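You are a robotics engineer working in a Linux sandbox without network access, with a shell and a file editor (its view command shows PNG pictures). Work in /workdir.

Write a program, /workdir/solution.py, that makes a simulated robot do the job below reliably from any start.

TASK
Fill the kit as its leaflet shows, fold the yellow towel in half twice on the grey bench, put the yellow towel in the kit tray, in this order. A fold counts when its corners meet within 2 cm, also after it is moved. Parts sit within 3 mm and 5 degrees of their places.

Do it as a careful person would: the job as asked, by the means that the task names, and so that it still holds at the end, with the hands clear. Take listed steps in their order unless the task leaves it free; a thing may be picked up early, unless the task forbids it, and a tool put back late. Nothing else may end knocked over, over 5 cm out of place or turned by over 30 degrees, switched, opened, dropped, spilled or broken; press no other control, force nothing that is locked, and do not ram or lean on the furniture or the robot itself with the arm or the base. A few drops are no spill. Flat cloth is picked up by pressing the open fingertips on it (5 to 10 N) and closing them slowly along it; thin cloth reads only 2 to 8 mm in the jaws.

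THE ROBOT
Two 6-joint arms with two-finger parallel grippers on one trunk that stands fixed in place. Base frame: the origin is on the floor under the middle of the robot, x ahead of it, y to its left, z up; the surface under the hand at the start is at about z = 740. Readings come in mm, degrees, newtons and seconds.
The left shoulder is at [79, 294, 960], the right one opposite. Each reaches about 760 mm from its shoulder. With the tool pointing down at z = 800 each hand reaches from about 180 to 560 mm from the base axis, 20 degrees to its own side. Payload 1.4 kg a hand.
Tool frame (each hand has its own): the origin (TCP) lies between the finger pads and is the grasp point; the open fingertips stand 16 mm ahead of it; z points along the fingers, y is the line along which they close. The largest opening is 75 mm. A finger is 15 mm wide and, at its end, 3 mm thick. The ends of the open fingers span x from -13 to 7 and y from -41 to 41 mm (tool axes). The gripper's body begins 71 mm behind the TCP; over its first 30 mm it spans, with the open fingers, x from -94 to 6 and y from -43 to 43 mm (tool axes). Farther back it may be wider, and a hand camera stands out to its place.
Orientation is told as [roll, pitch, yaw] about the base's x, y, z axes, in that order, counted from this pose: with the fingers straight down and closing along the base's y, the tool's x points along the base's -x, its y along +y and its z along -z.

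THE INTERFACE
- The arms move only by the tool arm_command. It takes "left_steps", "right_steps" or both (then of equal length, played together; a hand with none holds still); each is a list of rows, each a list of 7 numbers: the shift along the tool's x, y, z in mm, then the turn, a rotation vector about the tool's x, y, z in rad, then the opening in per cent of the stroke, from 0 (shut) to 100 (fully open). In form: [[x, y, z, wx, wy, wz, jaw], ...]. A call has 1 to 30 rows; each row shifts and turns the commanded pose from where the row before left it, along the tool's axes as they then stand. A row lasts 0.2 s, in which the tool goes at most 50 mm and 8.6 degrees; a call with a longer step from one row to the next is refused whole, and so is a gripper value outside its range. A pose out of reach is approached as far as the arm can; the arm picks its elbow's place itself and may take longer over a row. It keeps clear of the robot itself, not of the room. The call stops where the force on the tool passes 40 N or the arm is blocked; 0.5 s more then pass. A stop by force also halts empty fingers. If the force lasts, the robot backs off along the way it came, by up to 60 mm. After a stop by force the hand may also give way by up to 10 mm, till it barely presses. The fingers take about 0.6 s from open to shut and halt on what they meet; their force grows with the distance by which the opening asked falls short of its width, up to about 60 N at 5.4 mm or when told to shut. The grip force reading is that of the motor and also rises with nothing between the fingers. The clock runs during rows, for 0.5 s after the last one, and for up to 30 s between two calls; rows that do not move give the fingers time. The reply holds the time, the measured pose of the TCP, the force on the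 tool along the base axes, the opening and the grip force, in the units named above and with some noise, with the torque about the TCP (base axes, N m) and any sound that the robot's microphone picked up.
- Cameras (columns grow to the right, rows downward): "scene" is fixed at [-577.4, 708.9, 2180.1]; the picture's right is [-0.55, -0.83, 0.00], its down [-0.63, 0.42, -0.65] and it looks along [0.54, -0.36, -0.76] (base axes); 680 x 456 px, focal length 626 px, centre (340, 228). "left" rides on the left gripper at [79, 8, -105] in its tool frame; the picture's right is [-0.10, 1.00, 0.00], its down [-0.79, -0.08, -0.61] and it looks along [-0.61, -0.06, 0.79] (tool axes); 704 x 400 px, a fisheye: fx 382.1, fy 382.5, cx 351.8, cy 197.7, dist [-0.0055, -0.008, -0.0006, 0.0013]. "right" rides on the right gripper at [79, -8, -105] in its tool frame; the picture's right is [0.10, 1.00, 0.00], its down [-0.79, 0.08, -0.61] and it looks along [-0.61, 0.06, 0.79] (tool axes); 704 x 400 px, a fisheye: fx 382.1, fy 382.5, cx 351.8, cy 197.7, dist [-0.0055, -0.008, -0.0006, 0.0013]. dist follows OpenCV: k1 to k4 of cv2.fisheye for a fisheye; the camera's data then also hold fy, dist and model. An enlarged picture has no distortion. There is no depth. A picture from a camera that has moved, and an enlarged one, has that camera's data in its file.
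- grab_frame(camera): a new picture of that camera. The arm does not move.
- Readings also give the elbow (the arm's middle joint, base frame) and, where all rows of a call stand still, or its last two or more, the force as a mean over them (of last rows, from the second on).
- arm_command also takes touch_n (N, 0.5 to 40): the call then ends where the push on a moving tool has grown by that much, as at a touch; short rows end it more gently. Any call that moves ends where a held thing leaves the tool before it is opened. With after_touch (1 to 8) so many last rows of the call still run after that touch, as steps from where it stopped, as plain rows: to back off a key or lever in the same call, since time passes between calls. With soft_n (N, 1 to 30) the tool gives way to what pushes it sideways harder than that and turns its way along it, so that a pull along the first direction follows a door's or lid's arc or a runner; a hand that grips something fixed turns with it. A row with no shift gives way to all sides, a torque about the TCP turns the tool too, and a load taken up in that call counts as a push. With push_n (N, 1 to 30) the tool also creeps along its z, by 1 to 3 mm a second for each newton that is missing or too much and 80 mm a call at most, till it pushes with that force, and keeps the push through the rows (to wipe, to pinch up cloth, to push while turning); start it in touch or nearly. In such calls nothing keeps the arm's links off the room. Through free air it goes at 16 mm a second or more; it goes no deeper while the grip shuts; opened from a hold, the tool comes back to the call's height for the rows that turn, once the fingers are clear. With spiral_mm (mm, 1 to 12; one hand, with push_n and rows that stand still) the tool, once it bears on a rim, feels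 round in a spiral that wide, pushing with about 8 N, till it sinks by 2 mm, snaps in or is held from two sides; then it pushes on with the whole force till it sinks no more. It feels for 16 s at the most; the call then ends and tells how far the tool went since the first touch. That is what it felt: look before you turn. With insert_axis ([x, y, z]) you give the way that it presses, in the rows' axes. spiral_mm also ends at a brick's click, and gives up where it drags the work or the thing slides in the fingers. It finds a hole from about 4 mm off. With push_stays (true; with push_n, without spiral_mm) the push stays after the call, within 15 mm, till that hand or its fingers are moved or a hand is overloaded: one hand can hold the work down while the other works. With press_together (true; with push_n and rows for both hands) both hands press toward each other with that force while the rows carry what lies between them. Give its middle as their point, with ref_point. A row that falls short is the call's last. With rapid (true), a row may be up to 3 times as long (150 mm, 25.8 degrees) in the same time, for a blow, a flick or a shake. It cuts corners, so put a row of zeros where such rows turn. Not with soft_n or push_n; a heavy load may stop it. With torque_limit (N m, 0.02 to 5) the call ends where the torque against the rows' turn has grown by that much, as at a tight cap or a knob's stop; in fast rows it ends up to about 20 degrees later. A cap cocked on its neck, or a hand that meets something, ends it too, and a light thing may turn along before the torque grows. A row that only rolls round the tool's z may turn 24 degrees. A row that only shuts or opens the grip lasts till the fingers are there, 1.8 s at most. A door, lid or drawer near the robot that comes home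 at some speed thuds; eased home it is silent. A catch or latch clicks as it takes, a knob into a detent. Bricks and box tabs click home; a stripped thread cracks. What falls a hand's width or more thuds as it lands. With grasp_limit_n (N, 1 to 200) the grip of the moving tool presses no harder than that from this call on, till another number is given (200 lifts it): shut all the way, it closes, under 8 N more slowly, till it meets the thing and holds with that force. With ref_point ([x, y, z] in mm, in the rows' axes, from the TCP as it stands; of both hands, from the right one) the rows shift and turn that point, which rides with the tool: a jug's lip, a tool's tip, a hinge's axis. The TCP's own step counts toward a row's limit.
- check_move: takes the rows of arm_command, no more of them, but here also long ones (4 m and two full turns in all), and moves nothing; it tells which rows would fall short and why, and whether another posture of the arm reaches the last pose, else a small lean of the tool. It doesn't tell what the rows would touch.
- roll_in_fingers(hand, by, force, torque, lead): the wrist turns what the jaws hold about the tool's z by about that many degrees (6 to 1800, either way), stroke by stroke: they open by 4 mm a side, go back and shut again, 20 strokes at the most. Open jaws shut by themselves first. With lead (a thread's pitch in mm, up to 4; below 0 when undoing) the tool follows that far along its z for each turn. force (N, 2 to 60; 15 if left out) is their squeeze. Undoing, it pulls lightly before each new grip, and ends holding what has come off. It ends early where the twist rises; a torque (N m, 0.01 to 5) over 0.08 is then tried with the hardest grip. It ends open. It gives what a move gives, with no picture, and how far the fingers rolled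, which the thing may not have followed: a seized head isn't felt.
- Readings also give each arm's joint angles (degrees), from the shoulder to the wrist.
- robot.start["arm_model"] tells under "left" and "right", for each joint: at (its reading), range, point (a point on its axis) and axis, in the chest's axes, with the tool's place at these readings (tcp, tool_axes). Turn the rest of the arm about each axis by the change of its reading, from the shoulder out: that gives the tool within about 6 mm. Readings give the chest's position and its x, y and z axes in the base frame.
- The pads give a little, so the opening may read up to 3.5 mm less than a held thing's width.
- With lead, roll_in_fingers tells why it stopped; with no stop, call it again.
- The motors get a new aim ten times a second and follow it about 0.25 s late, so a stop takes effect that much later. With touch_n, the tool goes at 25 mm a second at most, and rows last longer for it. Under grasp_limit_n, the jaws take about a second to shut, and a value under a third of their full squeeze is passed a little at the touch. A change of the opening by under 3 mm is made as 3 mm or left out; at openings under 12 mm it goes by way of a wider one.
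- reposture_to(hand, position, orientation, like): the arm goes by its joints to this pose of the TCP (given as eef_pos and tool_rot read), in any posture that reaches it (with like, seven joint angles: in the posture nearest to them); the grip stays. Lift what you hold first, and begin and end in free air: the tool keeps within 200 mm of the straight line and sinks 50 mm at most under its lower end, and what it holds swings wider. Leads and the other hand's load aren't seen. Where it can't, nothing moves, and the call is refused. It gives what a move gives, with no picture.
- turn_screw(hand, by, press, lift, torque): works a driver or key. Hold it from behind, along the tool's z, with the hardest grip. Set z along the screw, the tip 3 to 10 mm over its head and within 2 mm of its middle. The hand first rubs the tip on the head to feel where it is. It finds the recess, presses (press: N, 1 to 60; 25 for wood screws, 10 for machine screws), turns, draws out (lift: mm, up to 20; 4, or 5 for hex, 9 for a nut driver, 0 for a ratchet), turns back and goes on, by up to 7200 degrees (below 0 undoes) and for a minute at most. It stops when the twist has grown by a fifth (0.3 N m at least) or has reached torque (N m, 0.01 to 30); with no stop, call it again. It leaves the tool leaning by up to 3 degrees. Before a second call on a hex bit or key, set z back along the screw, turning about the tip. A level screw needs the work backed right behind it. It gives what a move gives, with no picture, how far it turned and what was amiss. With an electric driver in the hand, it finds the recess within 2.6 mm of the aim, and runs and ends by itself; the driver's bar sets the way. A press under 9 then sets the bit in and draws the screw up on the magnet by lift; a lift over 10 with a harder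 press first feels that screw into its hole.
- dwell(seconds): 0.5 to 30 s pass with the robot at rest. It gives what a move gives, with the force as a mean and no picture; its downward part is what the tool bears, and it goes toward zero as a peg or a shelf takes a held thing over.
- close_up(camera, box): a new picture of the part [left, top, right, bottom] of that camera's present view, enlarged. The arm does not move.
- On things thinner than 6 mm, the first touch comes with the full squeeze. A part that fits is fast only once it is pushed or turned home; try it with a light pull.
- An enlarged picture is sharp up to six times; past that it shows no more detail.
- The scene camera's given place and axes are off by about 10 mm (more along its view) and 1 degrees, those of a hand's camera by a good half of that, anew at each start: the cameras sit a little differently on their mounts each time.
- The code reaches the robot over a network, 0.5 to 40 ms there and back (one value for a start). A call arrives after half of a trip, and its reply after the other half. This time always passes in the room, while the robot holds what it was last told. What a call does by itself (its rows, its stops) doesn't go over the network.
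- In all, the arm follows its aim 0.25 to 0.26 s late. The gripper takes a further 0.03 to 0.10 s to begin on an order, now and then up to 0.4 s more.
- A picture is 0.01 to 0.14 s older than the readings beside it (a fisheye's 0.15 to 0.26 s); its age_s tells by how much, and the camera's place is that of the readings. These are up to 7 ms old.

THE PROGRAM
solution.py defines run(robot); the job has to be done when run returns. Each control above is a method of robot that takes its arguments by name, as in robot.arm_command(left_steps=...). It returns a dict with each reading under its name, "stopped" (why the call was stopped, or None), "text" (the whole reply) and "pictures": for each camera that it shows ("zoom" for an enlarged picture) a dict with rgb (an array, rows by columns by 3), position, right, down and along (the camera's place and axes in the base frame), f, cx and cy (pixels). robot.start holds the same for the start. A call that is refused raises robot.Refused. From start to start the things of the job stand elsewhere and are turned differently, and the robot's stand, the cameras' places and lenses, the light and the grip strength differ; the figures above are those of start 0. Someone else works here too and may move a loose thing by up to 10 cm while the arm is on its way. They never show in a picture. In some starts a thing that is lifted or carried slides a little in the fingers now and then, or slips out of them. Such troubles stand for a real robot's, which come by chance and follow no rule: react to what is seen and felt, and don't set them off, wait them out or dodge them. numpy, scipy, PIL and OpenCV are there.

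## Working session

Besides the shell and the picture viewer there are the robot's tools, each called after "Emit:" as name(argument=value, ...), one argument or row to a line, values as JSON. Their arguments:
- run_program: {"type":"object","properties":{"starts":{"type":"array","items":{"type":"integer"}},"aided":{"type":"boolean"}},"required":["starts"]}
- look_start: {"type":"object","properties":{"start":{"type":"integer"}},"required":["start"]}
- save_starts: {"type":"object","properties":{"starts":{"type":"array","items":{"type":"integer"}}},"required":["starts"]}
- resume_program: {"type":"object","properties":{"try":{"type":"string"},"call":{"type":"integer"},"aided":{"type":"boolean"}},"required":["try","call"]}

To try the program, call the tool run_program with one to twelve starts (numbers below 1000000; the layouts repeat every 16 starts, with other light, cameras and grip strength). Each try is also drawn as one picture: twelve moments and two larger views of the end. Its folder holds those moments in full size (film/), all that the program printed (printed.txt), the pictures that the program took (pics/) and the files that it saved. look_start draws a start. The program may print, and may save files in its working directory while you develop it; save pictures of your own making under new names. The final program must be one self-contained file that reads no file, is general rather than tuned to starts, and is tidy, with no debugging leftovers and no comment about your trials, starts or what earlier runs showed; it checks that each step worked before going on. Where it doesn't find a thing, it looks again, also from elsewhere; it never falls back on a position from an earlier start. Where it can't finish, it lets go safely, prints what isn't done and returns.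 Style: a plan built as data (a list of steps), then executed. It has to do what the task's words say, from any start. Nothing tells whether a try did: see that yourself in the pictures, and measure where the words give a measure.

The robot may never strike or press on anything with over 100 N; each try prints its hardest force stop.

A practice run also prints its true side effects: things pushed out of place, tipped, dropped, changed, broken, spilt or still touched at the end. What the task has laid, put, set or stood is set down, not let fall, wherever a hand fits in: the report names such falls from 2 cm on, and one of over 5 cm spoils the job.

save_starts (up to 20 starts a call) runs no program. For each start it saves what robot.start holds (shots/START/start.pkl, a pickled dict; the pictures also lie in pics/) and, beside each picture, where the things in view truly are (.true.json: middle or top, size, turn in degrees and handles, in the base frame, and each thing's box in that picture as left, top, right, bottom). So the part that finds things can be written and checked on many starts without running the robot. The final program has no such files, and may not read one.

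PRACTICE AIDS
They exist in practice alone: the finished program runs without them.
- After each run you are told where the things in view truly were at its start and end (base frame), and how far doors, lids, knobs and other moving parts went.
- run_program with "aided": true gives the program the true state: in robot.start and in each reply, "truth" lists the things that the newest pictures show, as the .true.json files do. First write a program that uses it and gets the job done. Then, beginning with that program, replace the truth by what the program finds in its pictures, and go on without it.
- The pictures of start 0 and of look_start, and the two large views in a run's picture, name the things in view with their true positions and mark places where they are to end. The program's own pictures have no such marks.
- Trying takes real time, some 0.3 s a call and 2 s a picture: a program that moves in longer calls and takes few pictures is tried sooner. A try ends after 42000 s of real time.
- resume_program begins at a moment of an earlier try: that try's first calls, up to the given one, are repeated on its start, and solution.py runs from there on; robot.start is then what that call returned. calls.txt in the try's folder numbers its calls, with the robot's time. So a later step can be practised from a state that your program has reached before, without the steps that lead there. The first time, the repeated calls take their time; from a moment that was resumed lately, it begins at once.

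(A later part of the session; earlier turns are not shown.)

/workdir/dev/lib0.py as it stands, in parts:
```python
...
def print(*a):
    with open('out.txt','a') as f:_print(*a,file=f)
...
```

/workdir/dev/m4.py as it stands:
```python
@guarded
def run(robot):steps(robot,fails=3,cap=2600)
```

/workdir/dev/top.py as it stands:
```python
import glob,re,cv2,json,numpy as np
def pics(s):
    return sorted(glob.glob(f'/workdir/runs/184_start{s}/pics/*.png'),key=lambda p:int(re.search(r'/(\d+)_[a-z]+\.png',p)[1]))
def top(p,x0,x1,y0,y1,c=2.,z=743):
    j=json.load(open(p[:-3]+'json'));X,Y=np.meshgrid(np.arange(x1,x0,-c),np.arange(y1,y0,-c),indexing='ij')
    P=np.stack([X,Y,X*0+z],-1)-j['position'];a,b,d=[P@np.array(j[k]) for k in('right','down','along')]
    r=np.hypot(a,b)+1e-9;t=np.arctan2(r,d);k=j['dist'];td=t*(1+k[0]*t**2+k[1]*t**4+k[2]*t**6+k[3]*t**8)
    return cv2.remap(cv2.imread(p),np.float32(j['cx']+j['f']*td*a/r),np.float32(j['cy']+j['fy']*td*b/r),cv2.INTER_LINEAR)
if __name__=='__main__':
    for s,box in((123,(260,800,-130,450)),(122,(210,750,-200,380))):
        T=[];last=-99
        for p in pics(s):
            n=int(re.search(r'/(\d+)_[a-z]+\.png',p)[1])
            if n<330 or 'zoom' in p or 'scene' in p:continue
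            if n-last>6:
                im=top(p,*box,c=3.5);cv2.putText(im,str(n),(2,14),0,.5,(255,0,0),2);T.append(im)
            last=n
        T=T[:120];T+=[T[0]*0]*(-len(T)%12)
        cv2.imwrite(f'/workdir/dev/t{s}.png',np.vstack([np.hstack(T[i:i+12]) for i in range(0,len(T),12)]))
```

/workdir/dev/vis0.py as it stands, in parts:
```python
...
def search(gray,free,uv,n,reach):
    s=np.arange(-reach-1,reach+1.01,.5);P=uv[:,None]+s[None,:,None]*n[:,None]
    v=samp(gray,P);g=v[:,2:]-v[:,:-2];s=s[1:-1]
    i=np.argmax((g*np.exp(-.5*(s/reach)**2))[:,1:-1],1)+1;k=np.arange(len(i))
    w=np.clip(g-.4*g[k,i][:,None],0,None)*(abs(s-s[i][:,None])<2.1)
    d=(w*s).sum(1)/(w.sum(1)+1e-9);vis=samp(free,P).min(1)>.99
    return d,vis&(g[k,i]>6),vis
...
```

View /workdir/dev/t123.png

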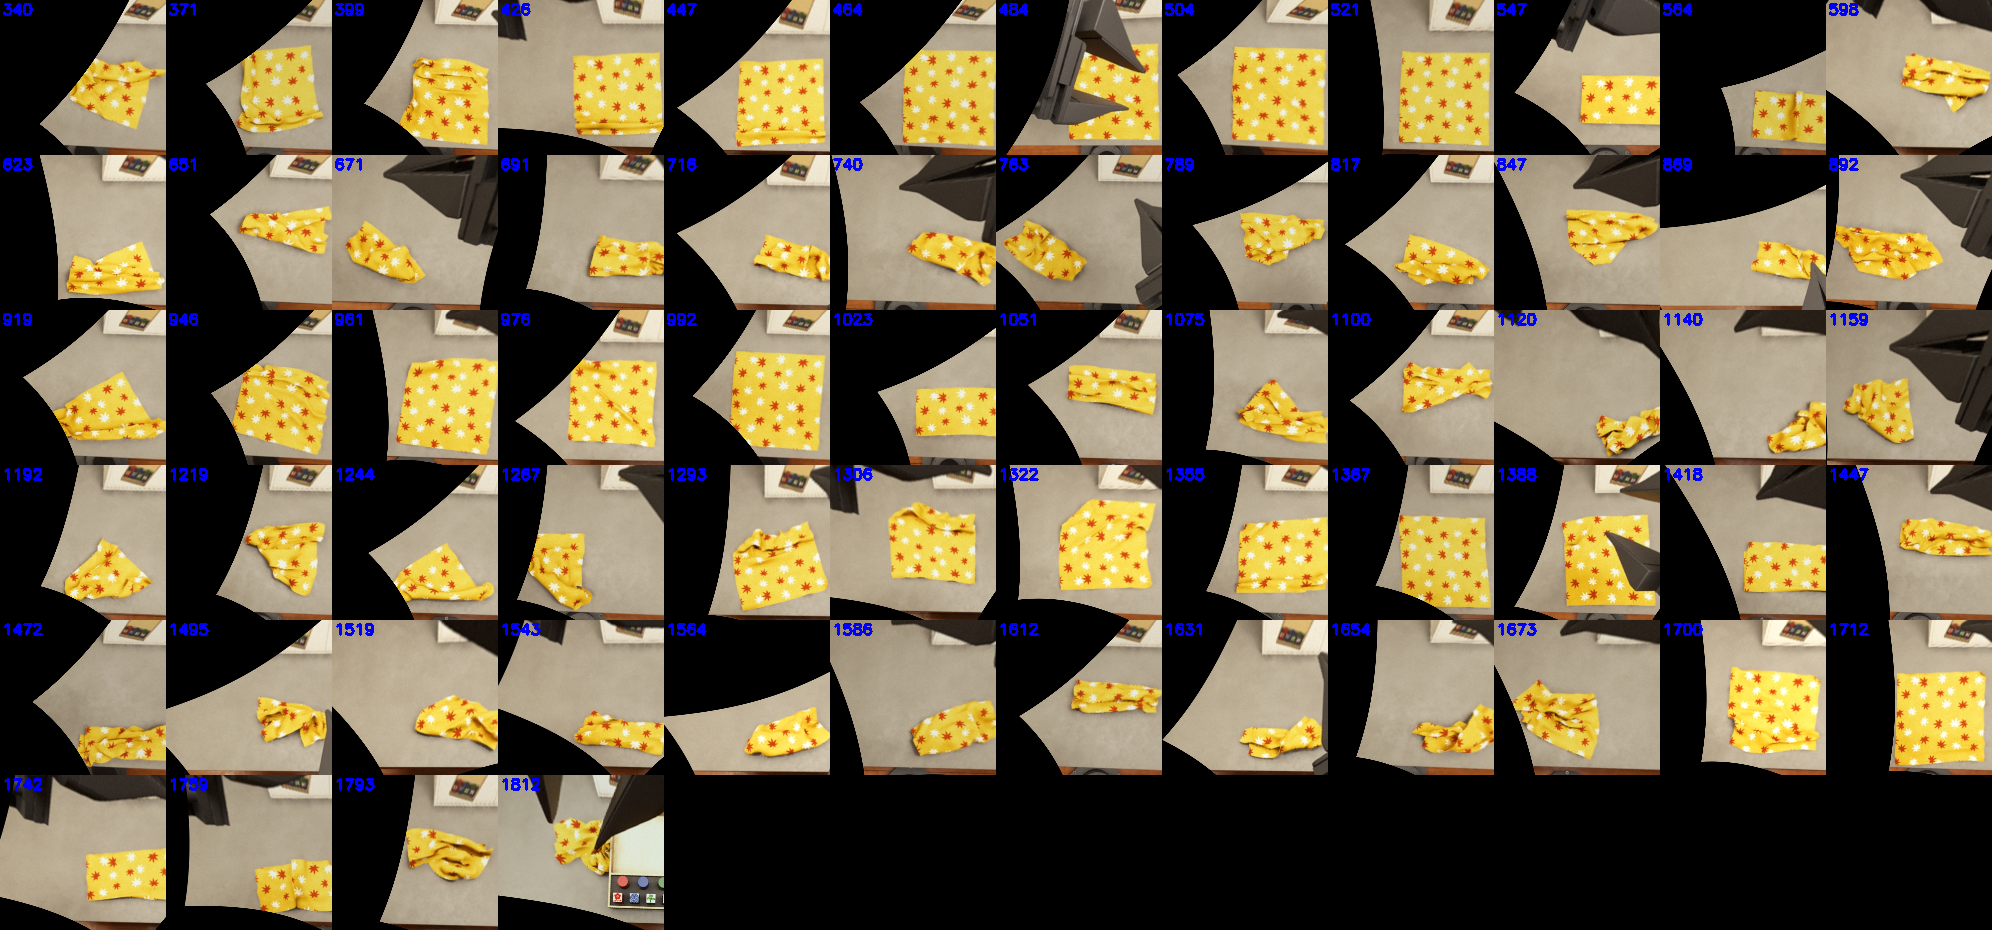

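View /workdir/dev/t122.png

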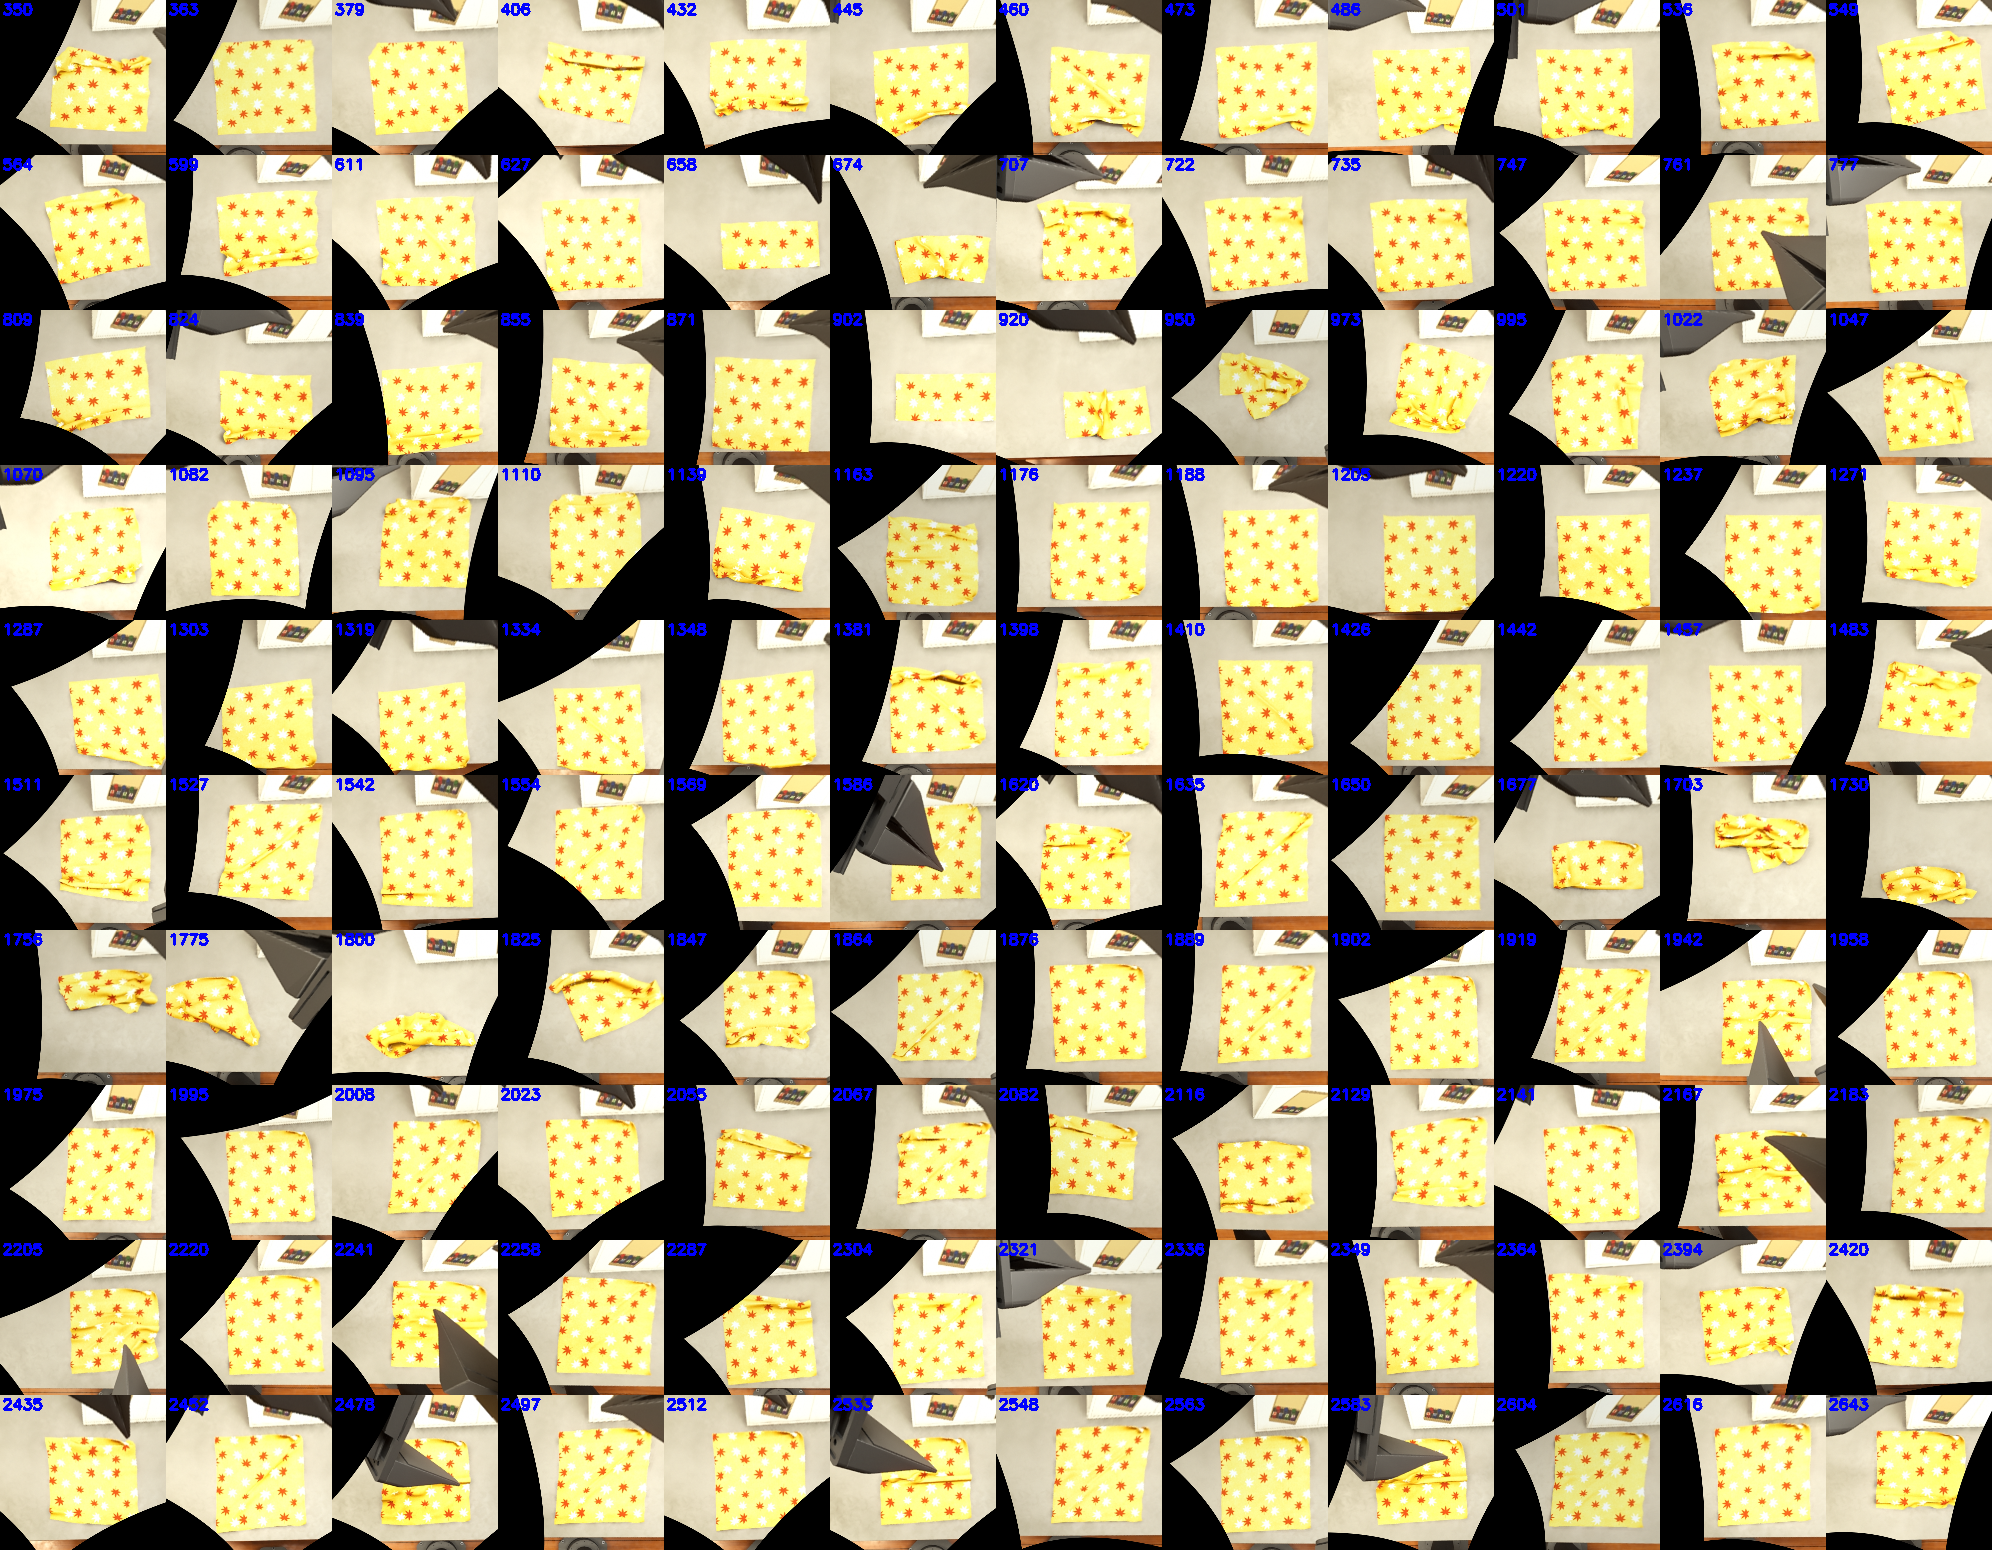

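```bash
cd /workdir && sed -n 1,32p src/i_fold.py; sed -n 157,274p src/i_fold.py; cd dev; python3 - <<'EOF'
from top import *
T=[]
for s,box,ns in((123,(250,640,-230,270),(547,564,1023,1418,1742,1759)),(122,(200,590,-230,270),(658,674,902,920))):
  for n0 in ns:
    for p in pics(s):
        n=int(re.search(r'/(\d+)_[a-z]+\.png',p)[1])
        if n0<=n<=n0+7:
            im=top(p,*box,c=1.25);cv2.putText(im,f'{s} {p.split("/")[-1]}',(2,14),0,.5,(255,0,0),2);T.append(im)
print(len(T));T+=[T[0]*0]*(-len(T)%5)
cv2.imwrite('/workdir/dev/t1.png',np.vstack([np.hstack(T[i:i+5]) for i in range(0,len(T),5)]))
EOF
```

```text
# ---------------------------------------------------------------- folding the towel

MOST_HANGINGS = 45


def ahead(work, x, y, yaw=0.0):
    """The frame on the bench so far ahead and to the left of the point between the robot's shoulders.

    The more askew the robot stands, the nearer that point is taken to the shoulder that is at the bench.
    """
    middle = pose(raised((work.left.shoulder + work.right.shoulder) / 2), yawed(work.facing))
    askew = np.sin(np.radians(work.facing)) ** 3
    return middle @ pose([280 * abs(askew), -850 * askew, 0], yawed(35 * askew)) @ pose([x, y, 0], yawed(yaw))


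def forward(work):
    return heading(ahead(work, 0, 0)[:3, 0])


def open_ground(work):
    """How far ahead the middle of the open towel has to lie, to be clear of the bench's edge."""
    return max(apply(inverse(ahead(work, 0, 0)), raised(BENCH[0]))[0] * 0.75 + 240, 360)


def make_room(work):
    """Slide the tray to the right, out of the way of the towel."""
    last = BENCH[0, 1] + 0.75 * TRAY_HALF[1]
    slide_tray(work, uncovered(work, np.clip(work.right.shoulder[1] - 100, last, 0), last, 30))


def pinch_middle(work):
    """Pinch the open towel at both ends of its middle line; returns its depth and width."""
    frame, size, _ = work.towel.rectangle()
    width, depth = TOWEL_SIDES if size[1] < TOWEL_SIDE - 2 else TOWEL_SIDES[::-1]
    places, axis = [], heading(frame[:3, 0])
    for y in (-3 / 8 * width, 3 / 8 * width):
        held, trailed = work.towel.extent(frame, y)
        # What is missing of the length lies mostly in pleats where the towel was held.
        places.append(apply(frame, [(held + trailed) / 2 - (depth - trailed + held) / 4, y, 0]))
    tools = plan_pinch(work, places, [axis] * 2, [(axis - 90, axis + 90)] * 2, 10)
    if tools is None:
        raise Failure("the open towel cannot be reached")
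    tools = {arm: tool @ pose([3, 0, 0]) for arm, tool in tools.items()}
    # Fingers that shut on the bench may draw in more of one half, so they only push up a ridge there.
    hover(work, tools, 62)
    press(work, tools, 2)
    work_jaws(work, tools, 30)
    log('tent', tips(work, frame), rel(frame))
    full(work, *tools)
    work.move({arm: [at_height(tool, arm.tool[2, 3] + 6)] for arm, tool in tools.items()}, step=6, rest=1)
    work_jaws(work, tools, 0)
    log('pinch', *[(a.hand[0], a.width) for a in tools])
    log('F1', told(tools), tips(work, frame), rel(frame))
    return depth, width


def fold_once(work):
    """Lift the towel by its middle line with both hands and lay it down doubled, the crease toward the robot."""
    for _ in range(3):
        depth, width = pinch_middle(work)
        if all(holds(arm) and arm.width < 5 * LAYER for arm in work.arms):
            break
        log('REPINCH')
        work_jaws(work, work.arms, 62)
        work.move({arm: [shifted(arm.tool, 70 * UP)] for arm in work.arms}, step=15)
        see_towel(work)
        smooth_towel(work)
    else:
        raise Failure("the fingers did not catch a plain crease")
    work.towel_size = np.array([depth / 2, width])
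    hanger = Hanger(work, work.arms, forward(work))
    hanger.widen(8)
    ends = [ahead(work, open_ground(work) / 2 + 105, y) for y in (10, 30, 50, 70)]
    right_hem = raised(grid([0, -185], [250, -185], 25))
    end = max(ends, key=lambda end: work.leaflet_room(apply(end, right_hem)).min() > 10)
    hanger.double(end, depth / 2 - 15, 225, tilt=40)
    work.set_jaws({arm: 18 for arm in work.arms})
    hanger.go([end @ twist([-35, 0, 35, 0, -40, 0])], 12)
    hanger.withdraw()


def raise_ridge(work):
    """Pinch the doubled towel at the middle of its crease and draw that back, which raises a ridge through both layers.

    A pinch anywhere else would catch only the upper layer.
    """
    arm, (frame, (width, _), _) = work.right, work.towel.rectangle()
    bite, *stations = ({arm: frame @ tip_pose([x - width / 2, 2, z], hand_axes(0, 15))}
                       for x, z in ((16, 0), (16, 36), (-24, 36)))
    log('F2', told(bite), rel(frame))
    pinch(work, bite, 56, 2)
    glide(work, stations, 9, 1)
    work_jaws(work, [arm], 40)
    log('ridge', tips(work, frame)[1], rel(frame))
    full(work, arm)
    work.move({arm: [shifted(arm.aim, 60 * UP)]}, step=15)
    see_towel(work, 3.0)
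    if work.towel.rectangle()[1][1] > work.towel_size[1] - 45:
        raise Failure("no ridge has risen")


def way_in(work, distance, z):
    """Where the right hand holds the folded towel at this distance from its place in the bay."""
    return work.tray @ pose(BAY_MIDDLE + [12, distance - 56, z], yawed(90))


def plan_second_fold(work, frame, run, dip):
    """The grip on the ridge, and the place to lay the towel; that is slewed toward the robot if the arm falls short."""
    slews, leans = (axis.ravel() for axis in np.meshgrid(np.arange(0, 21, 5), np.arange(0, 45, 4)))
    grips = frame @ tip_pose([16, 3, 11], hand_axes(0, leans))
    ends = np.array([way_in(work, 100, 3) @ twist([0, 0, 0, 0, 0, slew]) @ pose([128, 0, 0]) for slew in slews])
    hands = tip_pose(10 * UP, hand_axes(-90, leans))
    stations = grips, ends @ twist([run, 0, 175, dip, 0, 0]) @ hands, ends @ hands
    room = np.min([hand_room(work, work.right, tools) for tools in stations], 0)
    best = np.argmax(np.minimum(room, 4) - 0.01 * (leans + 1.2 * slews))
    log('second', slews[best], leans[best], room[best])
    return grips[best], ends[best]


def fold_again(work):
    """Lift the doubled towel by its ridge and lay it down doubled again, the new crease toward the tray.

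    The loose corners touch the bench first, which keeps them together. The crease is left standing up, so that
    the fingers can take all four layers again.
    """
    arm, (frame, size, _), (width, depth) = work.right, work.towel.rectangle(), work.towel_size
    run, dip = 205, 12
    grip, end = plan_second_fold(work, frame, run, dip)
    hover(work, {arm: grip}, 62)
    work.move({arm: [grip]}, 9, 1)
    work.settle({arm: grip})
    full(work, arm)
    clamp(work, [arm])
    log('grip', told({arm: grip}), tips(work, frame)[1], rel(frame))
    full(work, arm)
    if arm.width < 2.5 * LAYER:
        raise Failure("the fingers did not catch both layers")
    work.towel_size = np.array([depth / 2, width])
    hanger = Hanger(work, [arm], heading(frame[:3, 1]))
    hanger.double(end, size[1] / 2 + 10, run, dip)
    hanger.go([end], 4, 1)
    full(work, arm)
    work_jaws(work, [arm], 12)
    arm.jaw = 40
    hanger.go([end @ twist([-2, 0, 9, 0, -18, 0])], 5, 1)
    full(work, arm)


21
```

View /workdir/dev/t1.png

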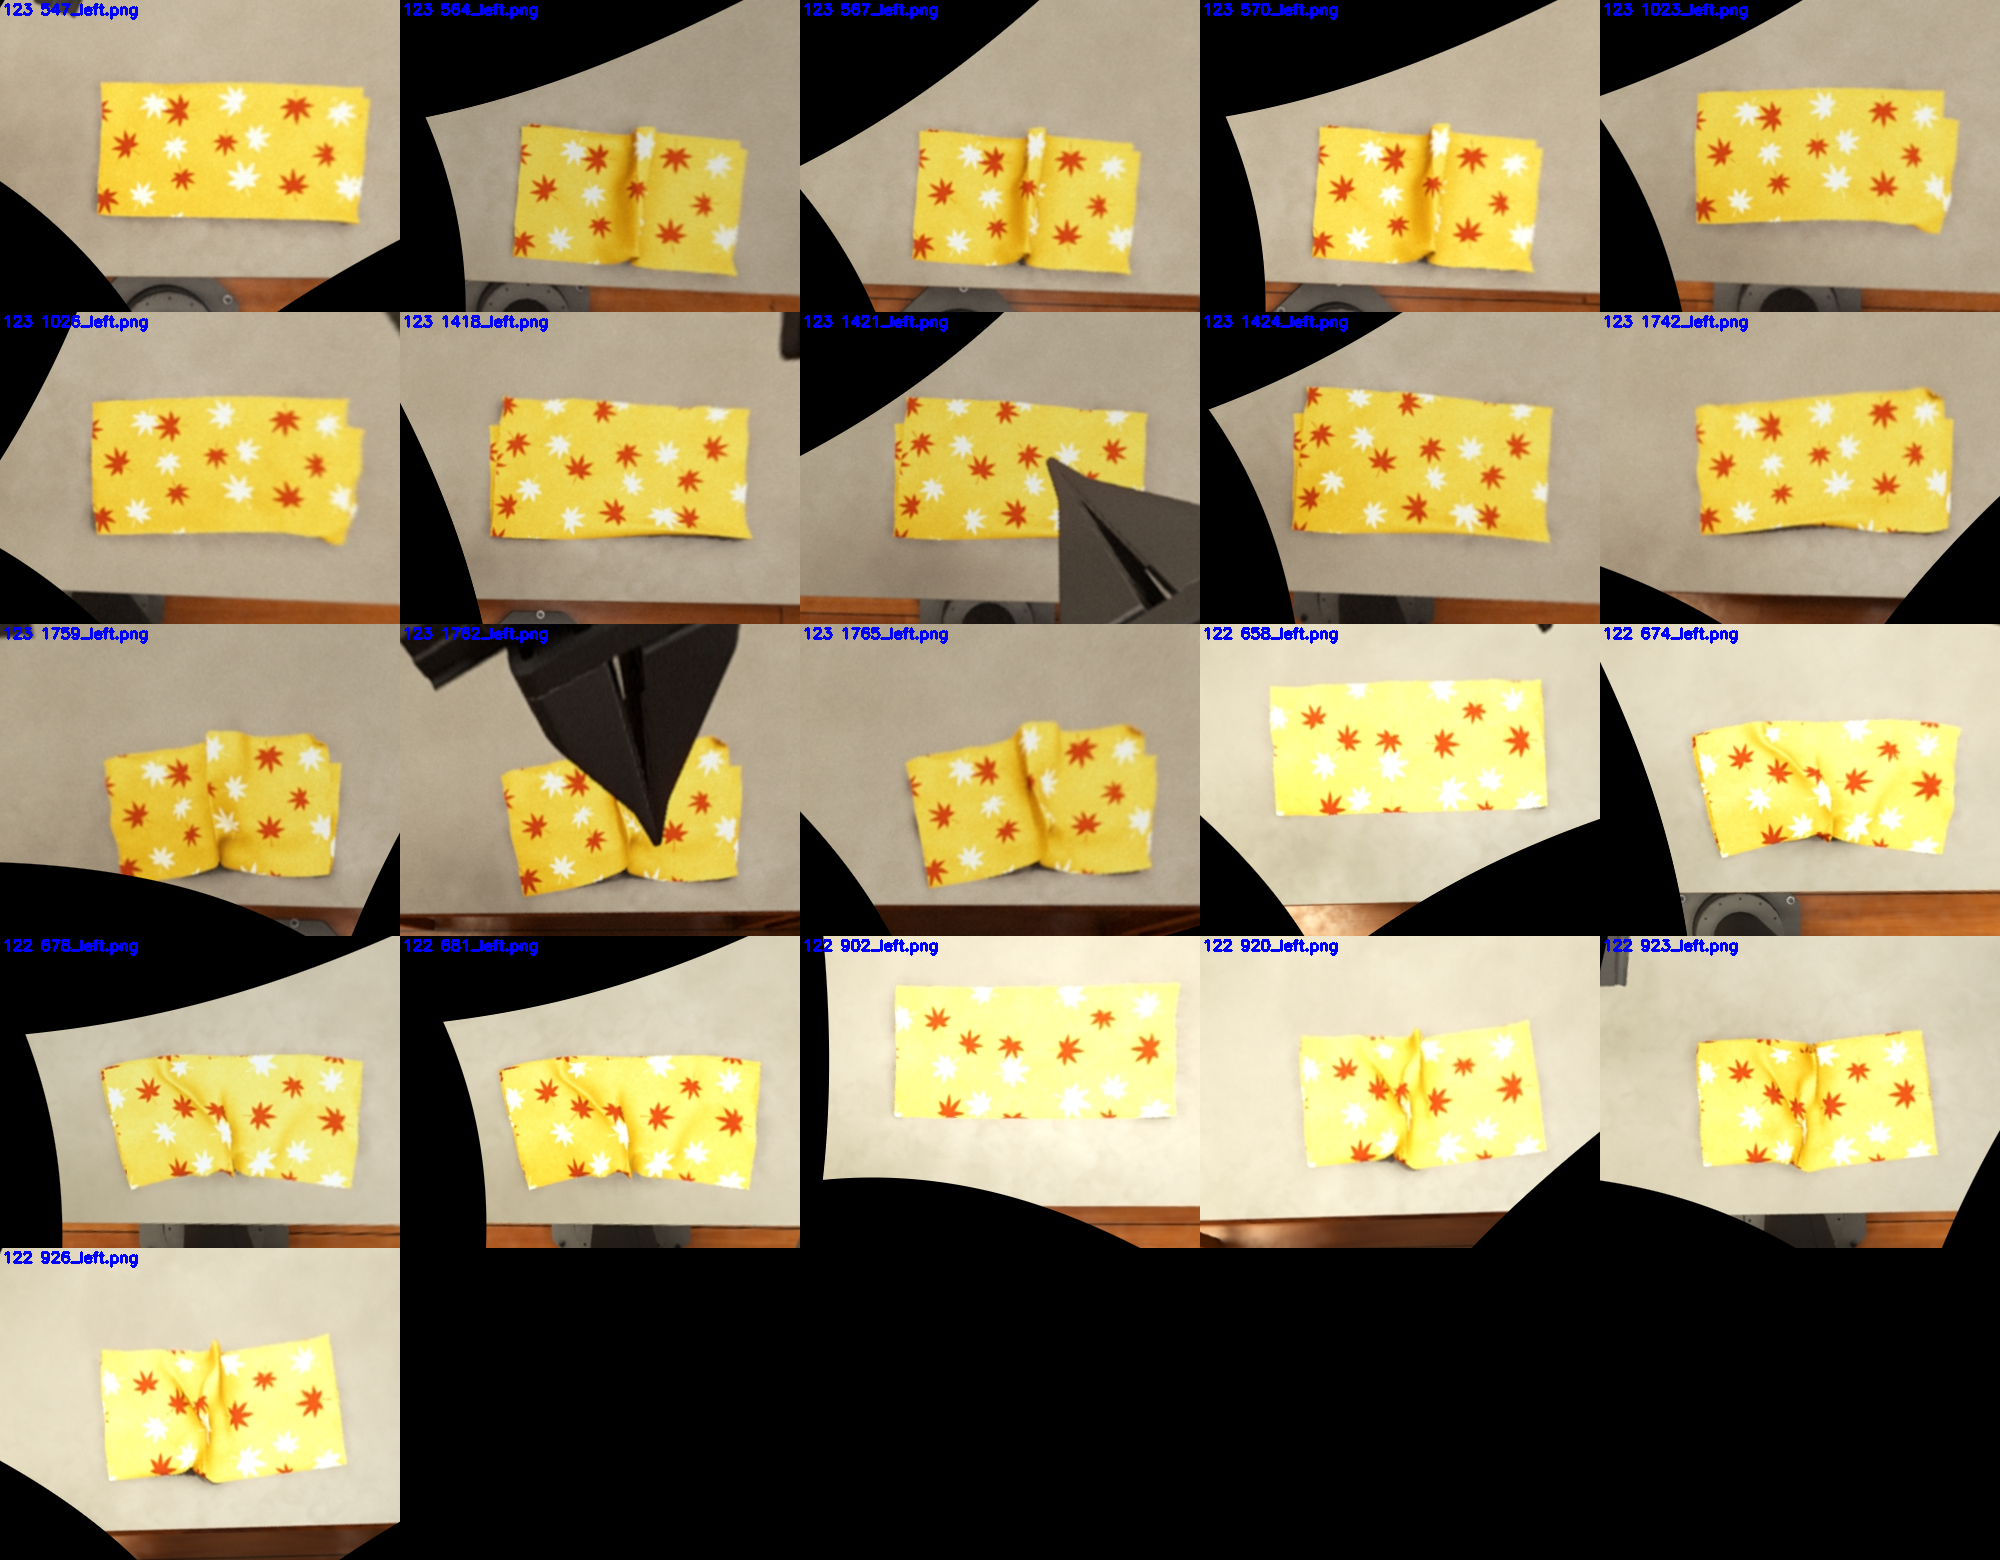

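```bash
cd /workdir; cat dev/w17.py; sed -n '/^import pickle/,$p' dev/sol.py | grep -n "^def " | tr '\n' ' '; sed -n '/^def run(robot)/,$p' src/z*.py | cut -c1-220; cat go.sh; ls -d runs/1[6-8]* | tr '\n' ' ' | sed 's/runs\///g'; for r in 180 181 182 183; do grep -c . runs/${r}_*/calls.txt; done; cd dev; python3 - <<'EOF'
from top import *
T=[]
for s,x,y in((115,535,30),(116,535,80),(118,585,-20),(121,535,130),(117,535,130),(119,635,180),(120,535,180),(124,535,80),(125,585,130),(126,585,130)):
    P=[p for p in pics(s) if 'left' in p][-4:]
    N=[int(re.search(r'/(\d+)_[a-z]+\.png',p)[1]) for p in P]
    Q=[P[k] for k in range(4) if k==3 or N[k+1]-N[k]>6][-3:]
    for p in Q:
        im=top(p,x-340,x+40,-280,270,c=1.7);cv2.putText(im,f'{s} {p.split("/")[-1]}',(2,14),0,.5,(255,0,0),2);T.append(im)
    T+=[T[0]*0]*(-len(T)%3)
cv2.imwrite('/workdir/dev/t1.png',np.vstack([np.hstack(T[i:i+6]) for i in range(0,len(T),6)]))
EOF
```

```text
import sys,os,re,numpy as np
A=[]
def cc(l):
    m=re.search(r'(\[-?\d+,-?\d+,-?\d+\]) (\[\[\S+\]\]) SPREAD',l)
    if m:c=np.array(eval(m[1]));return np.r_[[c],c+eval(m[2])]
    w=l.split()[-1];return np.array(eval(w)) if w[:2]=='[[' else None
for r in sorted(os.listdir('/workdir/runs')):
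    if not re.search(sys.argv[1],r) or not os.path.exists(f'/workdir/runs/{r}/out.txt'):continue
    st=None
    for l in open(f'/workdir/runs/{r}/out.txt'):
        w=l.split()
        if len(w)<2:continue
        if w[1]=='shape' and st is None:last=cc(l)
        if w[1]=='F1' and last is not None:
            d=last[:,:2]-last[:,:2].mean(0);o=[np.argmax(d@s) for s in([1,1],[-1,1],[-1,-1],[1,-1])];st=None
        elif w[1]=='grip':st=[]
        elif w[1]=='FAIL':st=None
        elif st is not None and w[1] in('hung','laid','shape','out'):
            st.append((w[1],cc(l)))
            if w[1]=='out':
                S=[c[o] for k,c in st];S=[c-c[0] for c in S];A.append([S[0],S[1],S[2],S[-1]])
                f=lambda c:' '.join('%3d,%3d,%2d'%tuple(p) for p in c[1:])+' e%2d'%np.linalg.norm(c[:,None]-c,axis=2).max()
                print('%-8s'%r.replace('_start','/'),o[0],'| bench',f(S[2]),'| tray',f(S[-1]));st=None
A=np.array(A);np.set_printoptions(precision=1,suppress=True,linewidth=200)
for k,n in enumerate(('hung','laid','bench','tray')):print(n,np.median(A[:,k,1:],0).tolist(),A[:,k,1:].std(0).round(1).tolist())
4:def log(*a):print(*a) 5:def views(run): 12:def TT(truth): 14:def _mk(c,d):o=c.__new__(c);o.__dict__.update(d);return o 15:def _work(d): 18:def cp(run,n):return _work(pickle.load(open(f'/workdir/runs/{run}/cp{n}.pkl','rb'))['w']) 19:def say(*a):pass 20:def rel(*a):return '' 21:def told(T):return T and [(a.hand[0],*[round(v) for v in Rotation.from_matrix(t[:3,:3]@FINGERS_DOWN).as_euler('ZXY',degrees=True)[[0,2,1]]*[1,-1,1]]) for a,t in T.items()] 22:def CC():return '' #!/bin/bash
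cd /workdir; printf '@guarded\ndef run(robot):steps(robot,%s)\n' "$1" > dev/m4.py; ./mk.sh dev/m4.py
160_start0 161_start0 162_start0 163_start0 165_start32 165_start33 165_start35 165_start36 165_start37 165_start38 165_start39 165_start40 165_start41 165_start42 165_start45 165_start46 166_start48 166_start49 166_start51 166_start52 166_start53 166_start54 166_start55 166_start58 166_start59 166_start60 166_start61 166_start63 167_start64 167_start65 167_start66 167_start67 167_start68 167_start69 167_start70 167_start71 167_start72 167_start73 167_start74 167_start77 168_start66 168_start82 169_start75 169_start76 169_start78 169_start79 169_start80 169_start81 169_start82 169_start83 169_start84 169_start85 169_start86 169_start98 170_start0 171_start114 171_start130 171_start87 171_start88 171_start89 171_start90 171_start91 171_start92 171_start93 171_start94 171_start95 171_start96 172_start91 173_start91 174_start91 175_start91 176_start91 177_start91 178_start130 179_start100 179_start101 179_start102 179_start103 179_start104 179_start105 179_start108 179_start110 179_start111 179_start113 179_start146 179_start99 180_start91 181_start91 182_start91 183_start102 184_start115 184_start116 184_start117 184_start118 184_start119 184_start120 184_start121 184_start122 184_start123 184_start124 184_start125 184_start126 459
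457
476
476sed: can't read src/z*.py: No such file or directory
```

View /workdir/dev/t1.png

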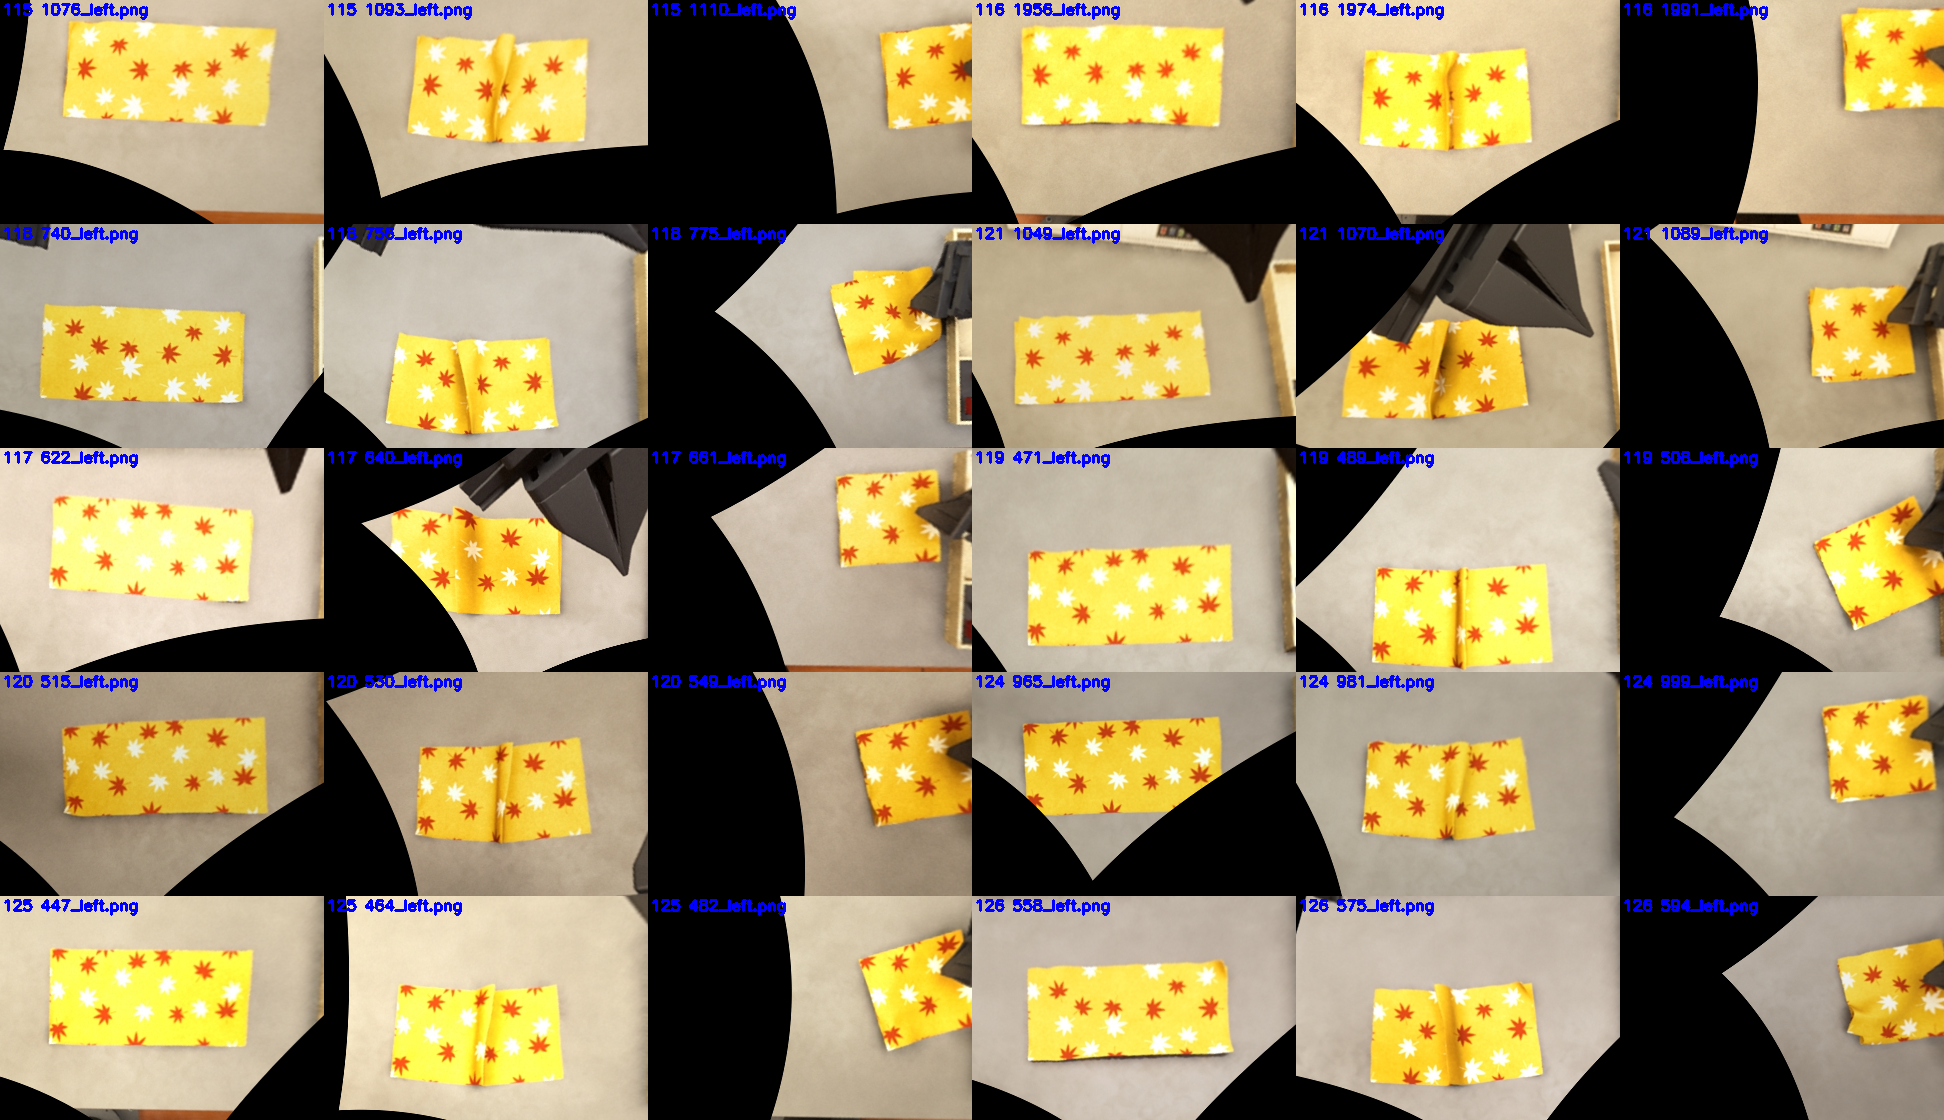

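```bash
cd /workdir/dev && sed -n '/^import pickle/,$p' sol.py | head -22 | cut -c1-260; cat ../mk.sh; grep -n "def show" -A14 *.py | grep -v "^[a-z]*[0-9]*.py-.*zzz" | head -20 | cut -c1-260; grep -n "def steps" -A34 $(grep -l "def steps" *.py | head -1) | cut -c1-220; grep -A12 " F2 " ../runs/179_start102/out.txt | cut -c1-230
```

```text
import pickle
np.set_printoptions(precision=1,suppress=True,linewidth=200)
VIEWS=[{}]
def log(*a):print(*a)
def views(run):
    L=pickle.load(open(f'/workdir/runs/{run}/views.pkl','rb'))
    for l in L:
        v=View.__new__(View);v.__dict__.update(l['view']);
        if v.rgb.ndim<3:v.rgb=cv2.imdecode(v.rgb,-1);v.clear=cv2.imdecode(v.clear,-1)
        v.clear=v.clear.astype(np.float32);l['view']=v
    return L
def TT(truth):
    t=truth['kit tray'];return inverse(pose([*t['centre'][:2],740],yawed(t['yaw']+90)))
def _mk(c,d):o=c.__new__(c);o.__dict__.update(d);return o
def _work(d):
    w=_mk(Workplace,d);w.left,w.right=w.arms=[_mk(Arm,{**a,'lens':_mk(View,a['lens'])}) for a in d['arms']];w.orders=[_mk(Part,o) for o in d['orders']]
    w.parts={w.orders[i]:_mk(Part,p) for i,p in d['parts'].items()};w.filled={w.orders[i] for i in d['filled']};w.towel=d['towel'] and _mk(Shape,d['towel']);return w
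def cp(run,n):return _work(pickle.load(open(f'/workdir/runs/{run}/cp{n}.pkl','rb'))['w'])
def say(*a):pass
def rel(*a):return ''
def told(T):return T and [(a.hand[0],*[round(v) for v in Rotation.from_matrix(t[:3,:3]@FINGERS_DOWN).as_euler('ZXY',degrees=True)[[0,2,1]]*[1,-1,1]]) for a,t in T.items()]
def CC():return ''
#!/bin/bash
cd /workdir; cat src/[a-y]_*.py dev/dbg.py "$@" > solution.py; python3 -m py_compile solution.py; cat src/[a-y]_*.py > dev/sol.py; cat >> dev/sol.py <<'F'

import pickle
np.set_printoptions(precision=1,suppress=True,linewidth=200)
VIEWS=[{}]
def log(*a):print(*a)
def views(run):
    L=pickle.load(open(f'/workdir/runs/{run}/views.pkl','rb'))
    for l in L:
        v=View.__new__(View);v.__dict__.update(l['view']);
        if v.rgb.ndim<3:v.rgb=cv2.imdecode(v.rgb,-1);v.clear=cv2.imdecode(v.clear,-1)
        v.clear=v.clear.astype(np.float32);l['view']=v
    return L
def TT(truth):
    t=truth['kit tray'];return inverse(pose([*t['centre'][:2],740],yawed(t['yaw']+90)))
def _mk(c,d):o=c.__new__(c);o.__dict__.update(d);return o
def _work(d):
    w=_mk(Workplace,d);w.left,w.right=w.arms=[_mk(Arm,{**a,'lens':_mk(View,a['lens'])}) for a in d['arms']];w.orders=[_mk(Part,o) for o in d['orders']]
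    w.parts={w.orders[i]:_mk(Part,p) for i,p in d['parts'].items()};w.filled={w.orders[i] for i in d['filled']};w.towel=d['towel'] and _mk(Shape,d['towel']);return w
def cp(run,n):return _work(pickle.load(open(f'/workdir/runs/{run}/cp{n}.pkl','rb'))['w'])
def say(*a):pass
F
echo "def rel(*a):return ''" >> dev/sol.py
grep '^def told' dev/dbg.py >> dev/sol.py
echo "def CC():return ''" >> dev/sol.py
dbg.py:76:def show(w):
dbg.py-77-    s=w.towel;f,size,stray=s.rectangle()
dbg.py-78-    log('shape',round(s.share,2),f[:2,3].round(),round(heading(f[:3,0])),size.round(),round(stray),[round(c.bluntness) for c in s.quadrangle()] if stray<30 else '',CC())
dbg.py-79-def mark(w):
dbg.py-80-    checkpoint(w,Rig.k,'mark')
dbg.py-81-    if time.time()-_T0>getattr(Rig,'cap',9999):raise Failure('CAP')
dbg.py-82-def _key(r):return '/workdir/dev/cp/%.1f_%.0f_%.0f.pkl'%(r['clock'],*[np.round(sum(r[h+'_eef_pos'])/5) for h in HANDS])
dbg.py-83-def checkpoint(w,k,name):
dbg.py-84-    r=w.call('dwell',seconds=.5);rb=w.robot;w.robot=None
dbg.py-85-    import io,sys
dbg.py-86-    S=dict(w=_plain(w),n=Rig.n,k=k,truth=Rig.truth,T0=getattr(Rig,'T0',None),pos=r['left_eef_pos']+r['right_eef_pos']);pickle.dump(S,open(_key(r),'wb'));pickle.dump(S,open(f'cp{Rig.n}.pkl','wb'));w.robot=rb;log('CP next',k,name,'t',r['clock'],round(t
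dbg.py-87-def _plain(w):
dbg.py-88-    d=dict(w.__dict__);d.pop('last',0);d.pop('left');d.pop('right');d['arms']=[{**a.__dict__,'lens':{**a.lens.__dict__,'rgb':None,'clear':np.uint8(a.lens.clear)}} for a in w.arms]
dbg.py-89-    d['orders']=[o.__dict__ for o in w.orders];d['parts']={w.orders.index(o):p.__dict__ for o,p in w.parts.items()};d['filled']=[w.orders.index(o) for o in w.filled];d['towel']=w.towel and w.towel.__dict__;return d
dbg.py-90-def _mk(c,d):o=c.__new__(c);o.__dict__.update(d);return o
--
e3.py:8:    def show():
e3.py-9-        b.go(left=([260,100,930],tool(-40)),hold=1);scene(b,[430,400,740],260);say(b,h,'show')
e3.py-10-    show()
e3.py-11-    def drag(p,yaw,way,jaw=50):
104:def steps(robot,first=None,last=99,fails=99,snaps={},cap=1900):
105-    SNAP.update(snaps);Rig.cap=cap
106-    w,k=restore(robot);k=max(k,3) if first is None else first;L=JOB[1:]+TIDYING;F=Counter()
107-    w.__dict__.setdefault('towel_area',raised(grid([-170,170],[150,550],30)).reshape(-1,3));w.__dict__.setdefault('towel_trailing',0);w.__dict__.setdefault('hangings',0);w.towel and w.towel.__dict__.setdefault('trail
108-    while k<min(len(L),last):
109-        s=L[k];Rig.k=k
110-        try:s.action(w,*s.arguments);k+=1
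111-        except (Failure,robot.Refused) as e:
112-            log('FAIL',s.task,e);let_go(w);F[s]+=1;k-=s.back
113-            if F[s]==s.tries or sum(v for q,v in F.items() if q.action not in(smooth_towel,spread_towel) and L.index(q)>8)>=fails:last=0
114-        checkpoint(w,k,s.action.__name__)
115-        if time.time()-_T0>cap and k<13:log('CAP');break
116-    return w
117-
118-def rel(f):return str(apply(inverse(f),apply(Rig.T0,Rig.truth['yellow towel']['own_corners'])).round().astype(int).tolist()).replace(', ',',') if 'yellow towel' in Rig.truth else ''
119-def told(T):return T and [(a.hand[0],*[round(v) for v in Rotation.from_matrix(t[:3,:3]@FINGERS_DOWN).as_euler('ZXY',degrees=True)[[0,2,1]]*[1,-1,1]]) for a,t in T.items()]
120-def tips(w,f):return [apply(inverse(f)@a.tool,16*UP).round() for a in w.arms]
121-def closeups(w):
122-    f,size,_=w.towel.rectangle();w.tag='close';a=min(w.arms,key=w.is_parked)
123-    w.look(a,raised(np.r_[w.towel.points-25,w.towel.points+25,w.towel.points+[25,-25],w.towel.points-[25,-25]]));VIEWS[-1].update(outline=w.towel.points,k=Rig.k);w.tag=''
124-    if Rig.k in(17,19):
125-        q=w.towel.quadrangle()[1];p=raised(q.apex+18*toward(q.inward)+45*np.array([[1,1],[1,-1],[-1,1],[-1,-1]]),5)
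126-        w.face(a,p,within=330,normal=unit(np.r_[-toward(q.inward-30),.9]),steepness=.5);w.tag='slant';w.look(a,p);w.tag='';VIEWS[-1].update(outline=w.towel.points,k=Rig.k)
428: F2 ['r', 1, 15, 0] [[78,-166,4],[69,-173,1],[81,162,4],[76,170,4]]
435: press [0.2 -0.7 -1.8]
436: STOP stopped in row 9 right hand: the held thing left the tool; the commanded pose is now the measured one
437: pinch 'r', 5.2
439: ridge [-104. 0. 35.] [[49,-131,3],[43,-139,1],[48,127,4],[45,135,4]]
448: shape 0.42 [-67. 207.] 1 [159. 280.] 12 [10, 6, 2, 4] [[23,80,3],[17,72,1],[19,338,4],[15,346,4]]
449: CP next 16 raise_ridge t 1016.0 1242
457: pinch 'r', 4.9
457: grip ['r', 1, 32, 0] [12. 2. 14.] [[85,-126,4],[79,-131,1],[86,128,4],[81,134,5]]
459: lifted ['r', 1, 31, -1] [[565., 207., 204.], [-2., 1., 176.]] [[-21,-67,38],[-10,-64,27],[4,-66,30],[5,-63,29]]
461: bar [[554., 320., 204.], [-3., 3., 159.]] [[-23,-65,22],[-11,-63,11],[4,-63,14],[5,-61,12]]
461: hung 0.0/38.3N z204 4.9/11.1N z159 [123,200,22] [[-2,12,-11],[-2,27,-8],[-4,28,-10]] SPREAD 30
462: laid 0.0/38.3N z204 4.9/11.3N z19 [132,99,1] [[-12,18,0],[-9,17,5],[-12,19,6]] SPREAD 23
```

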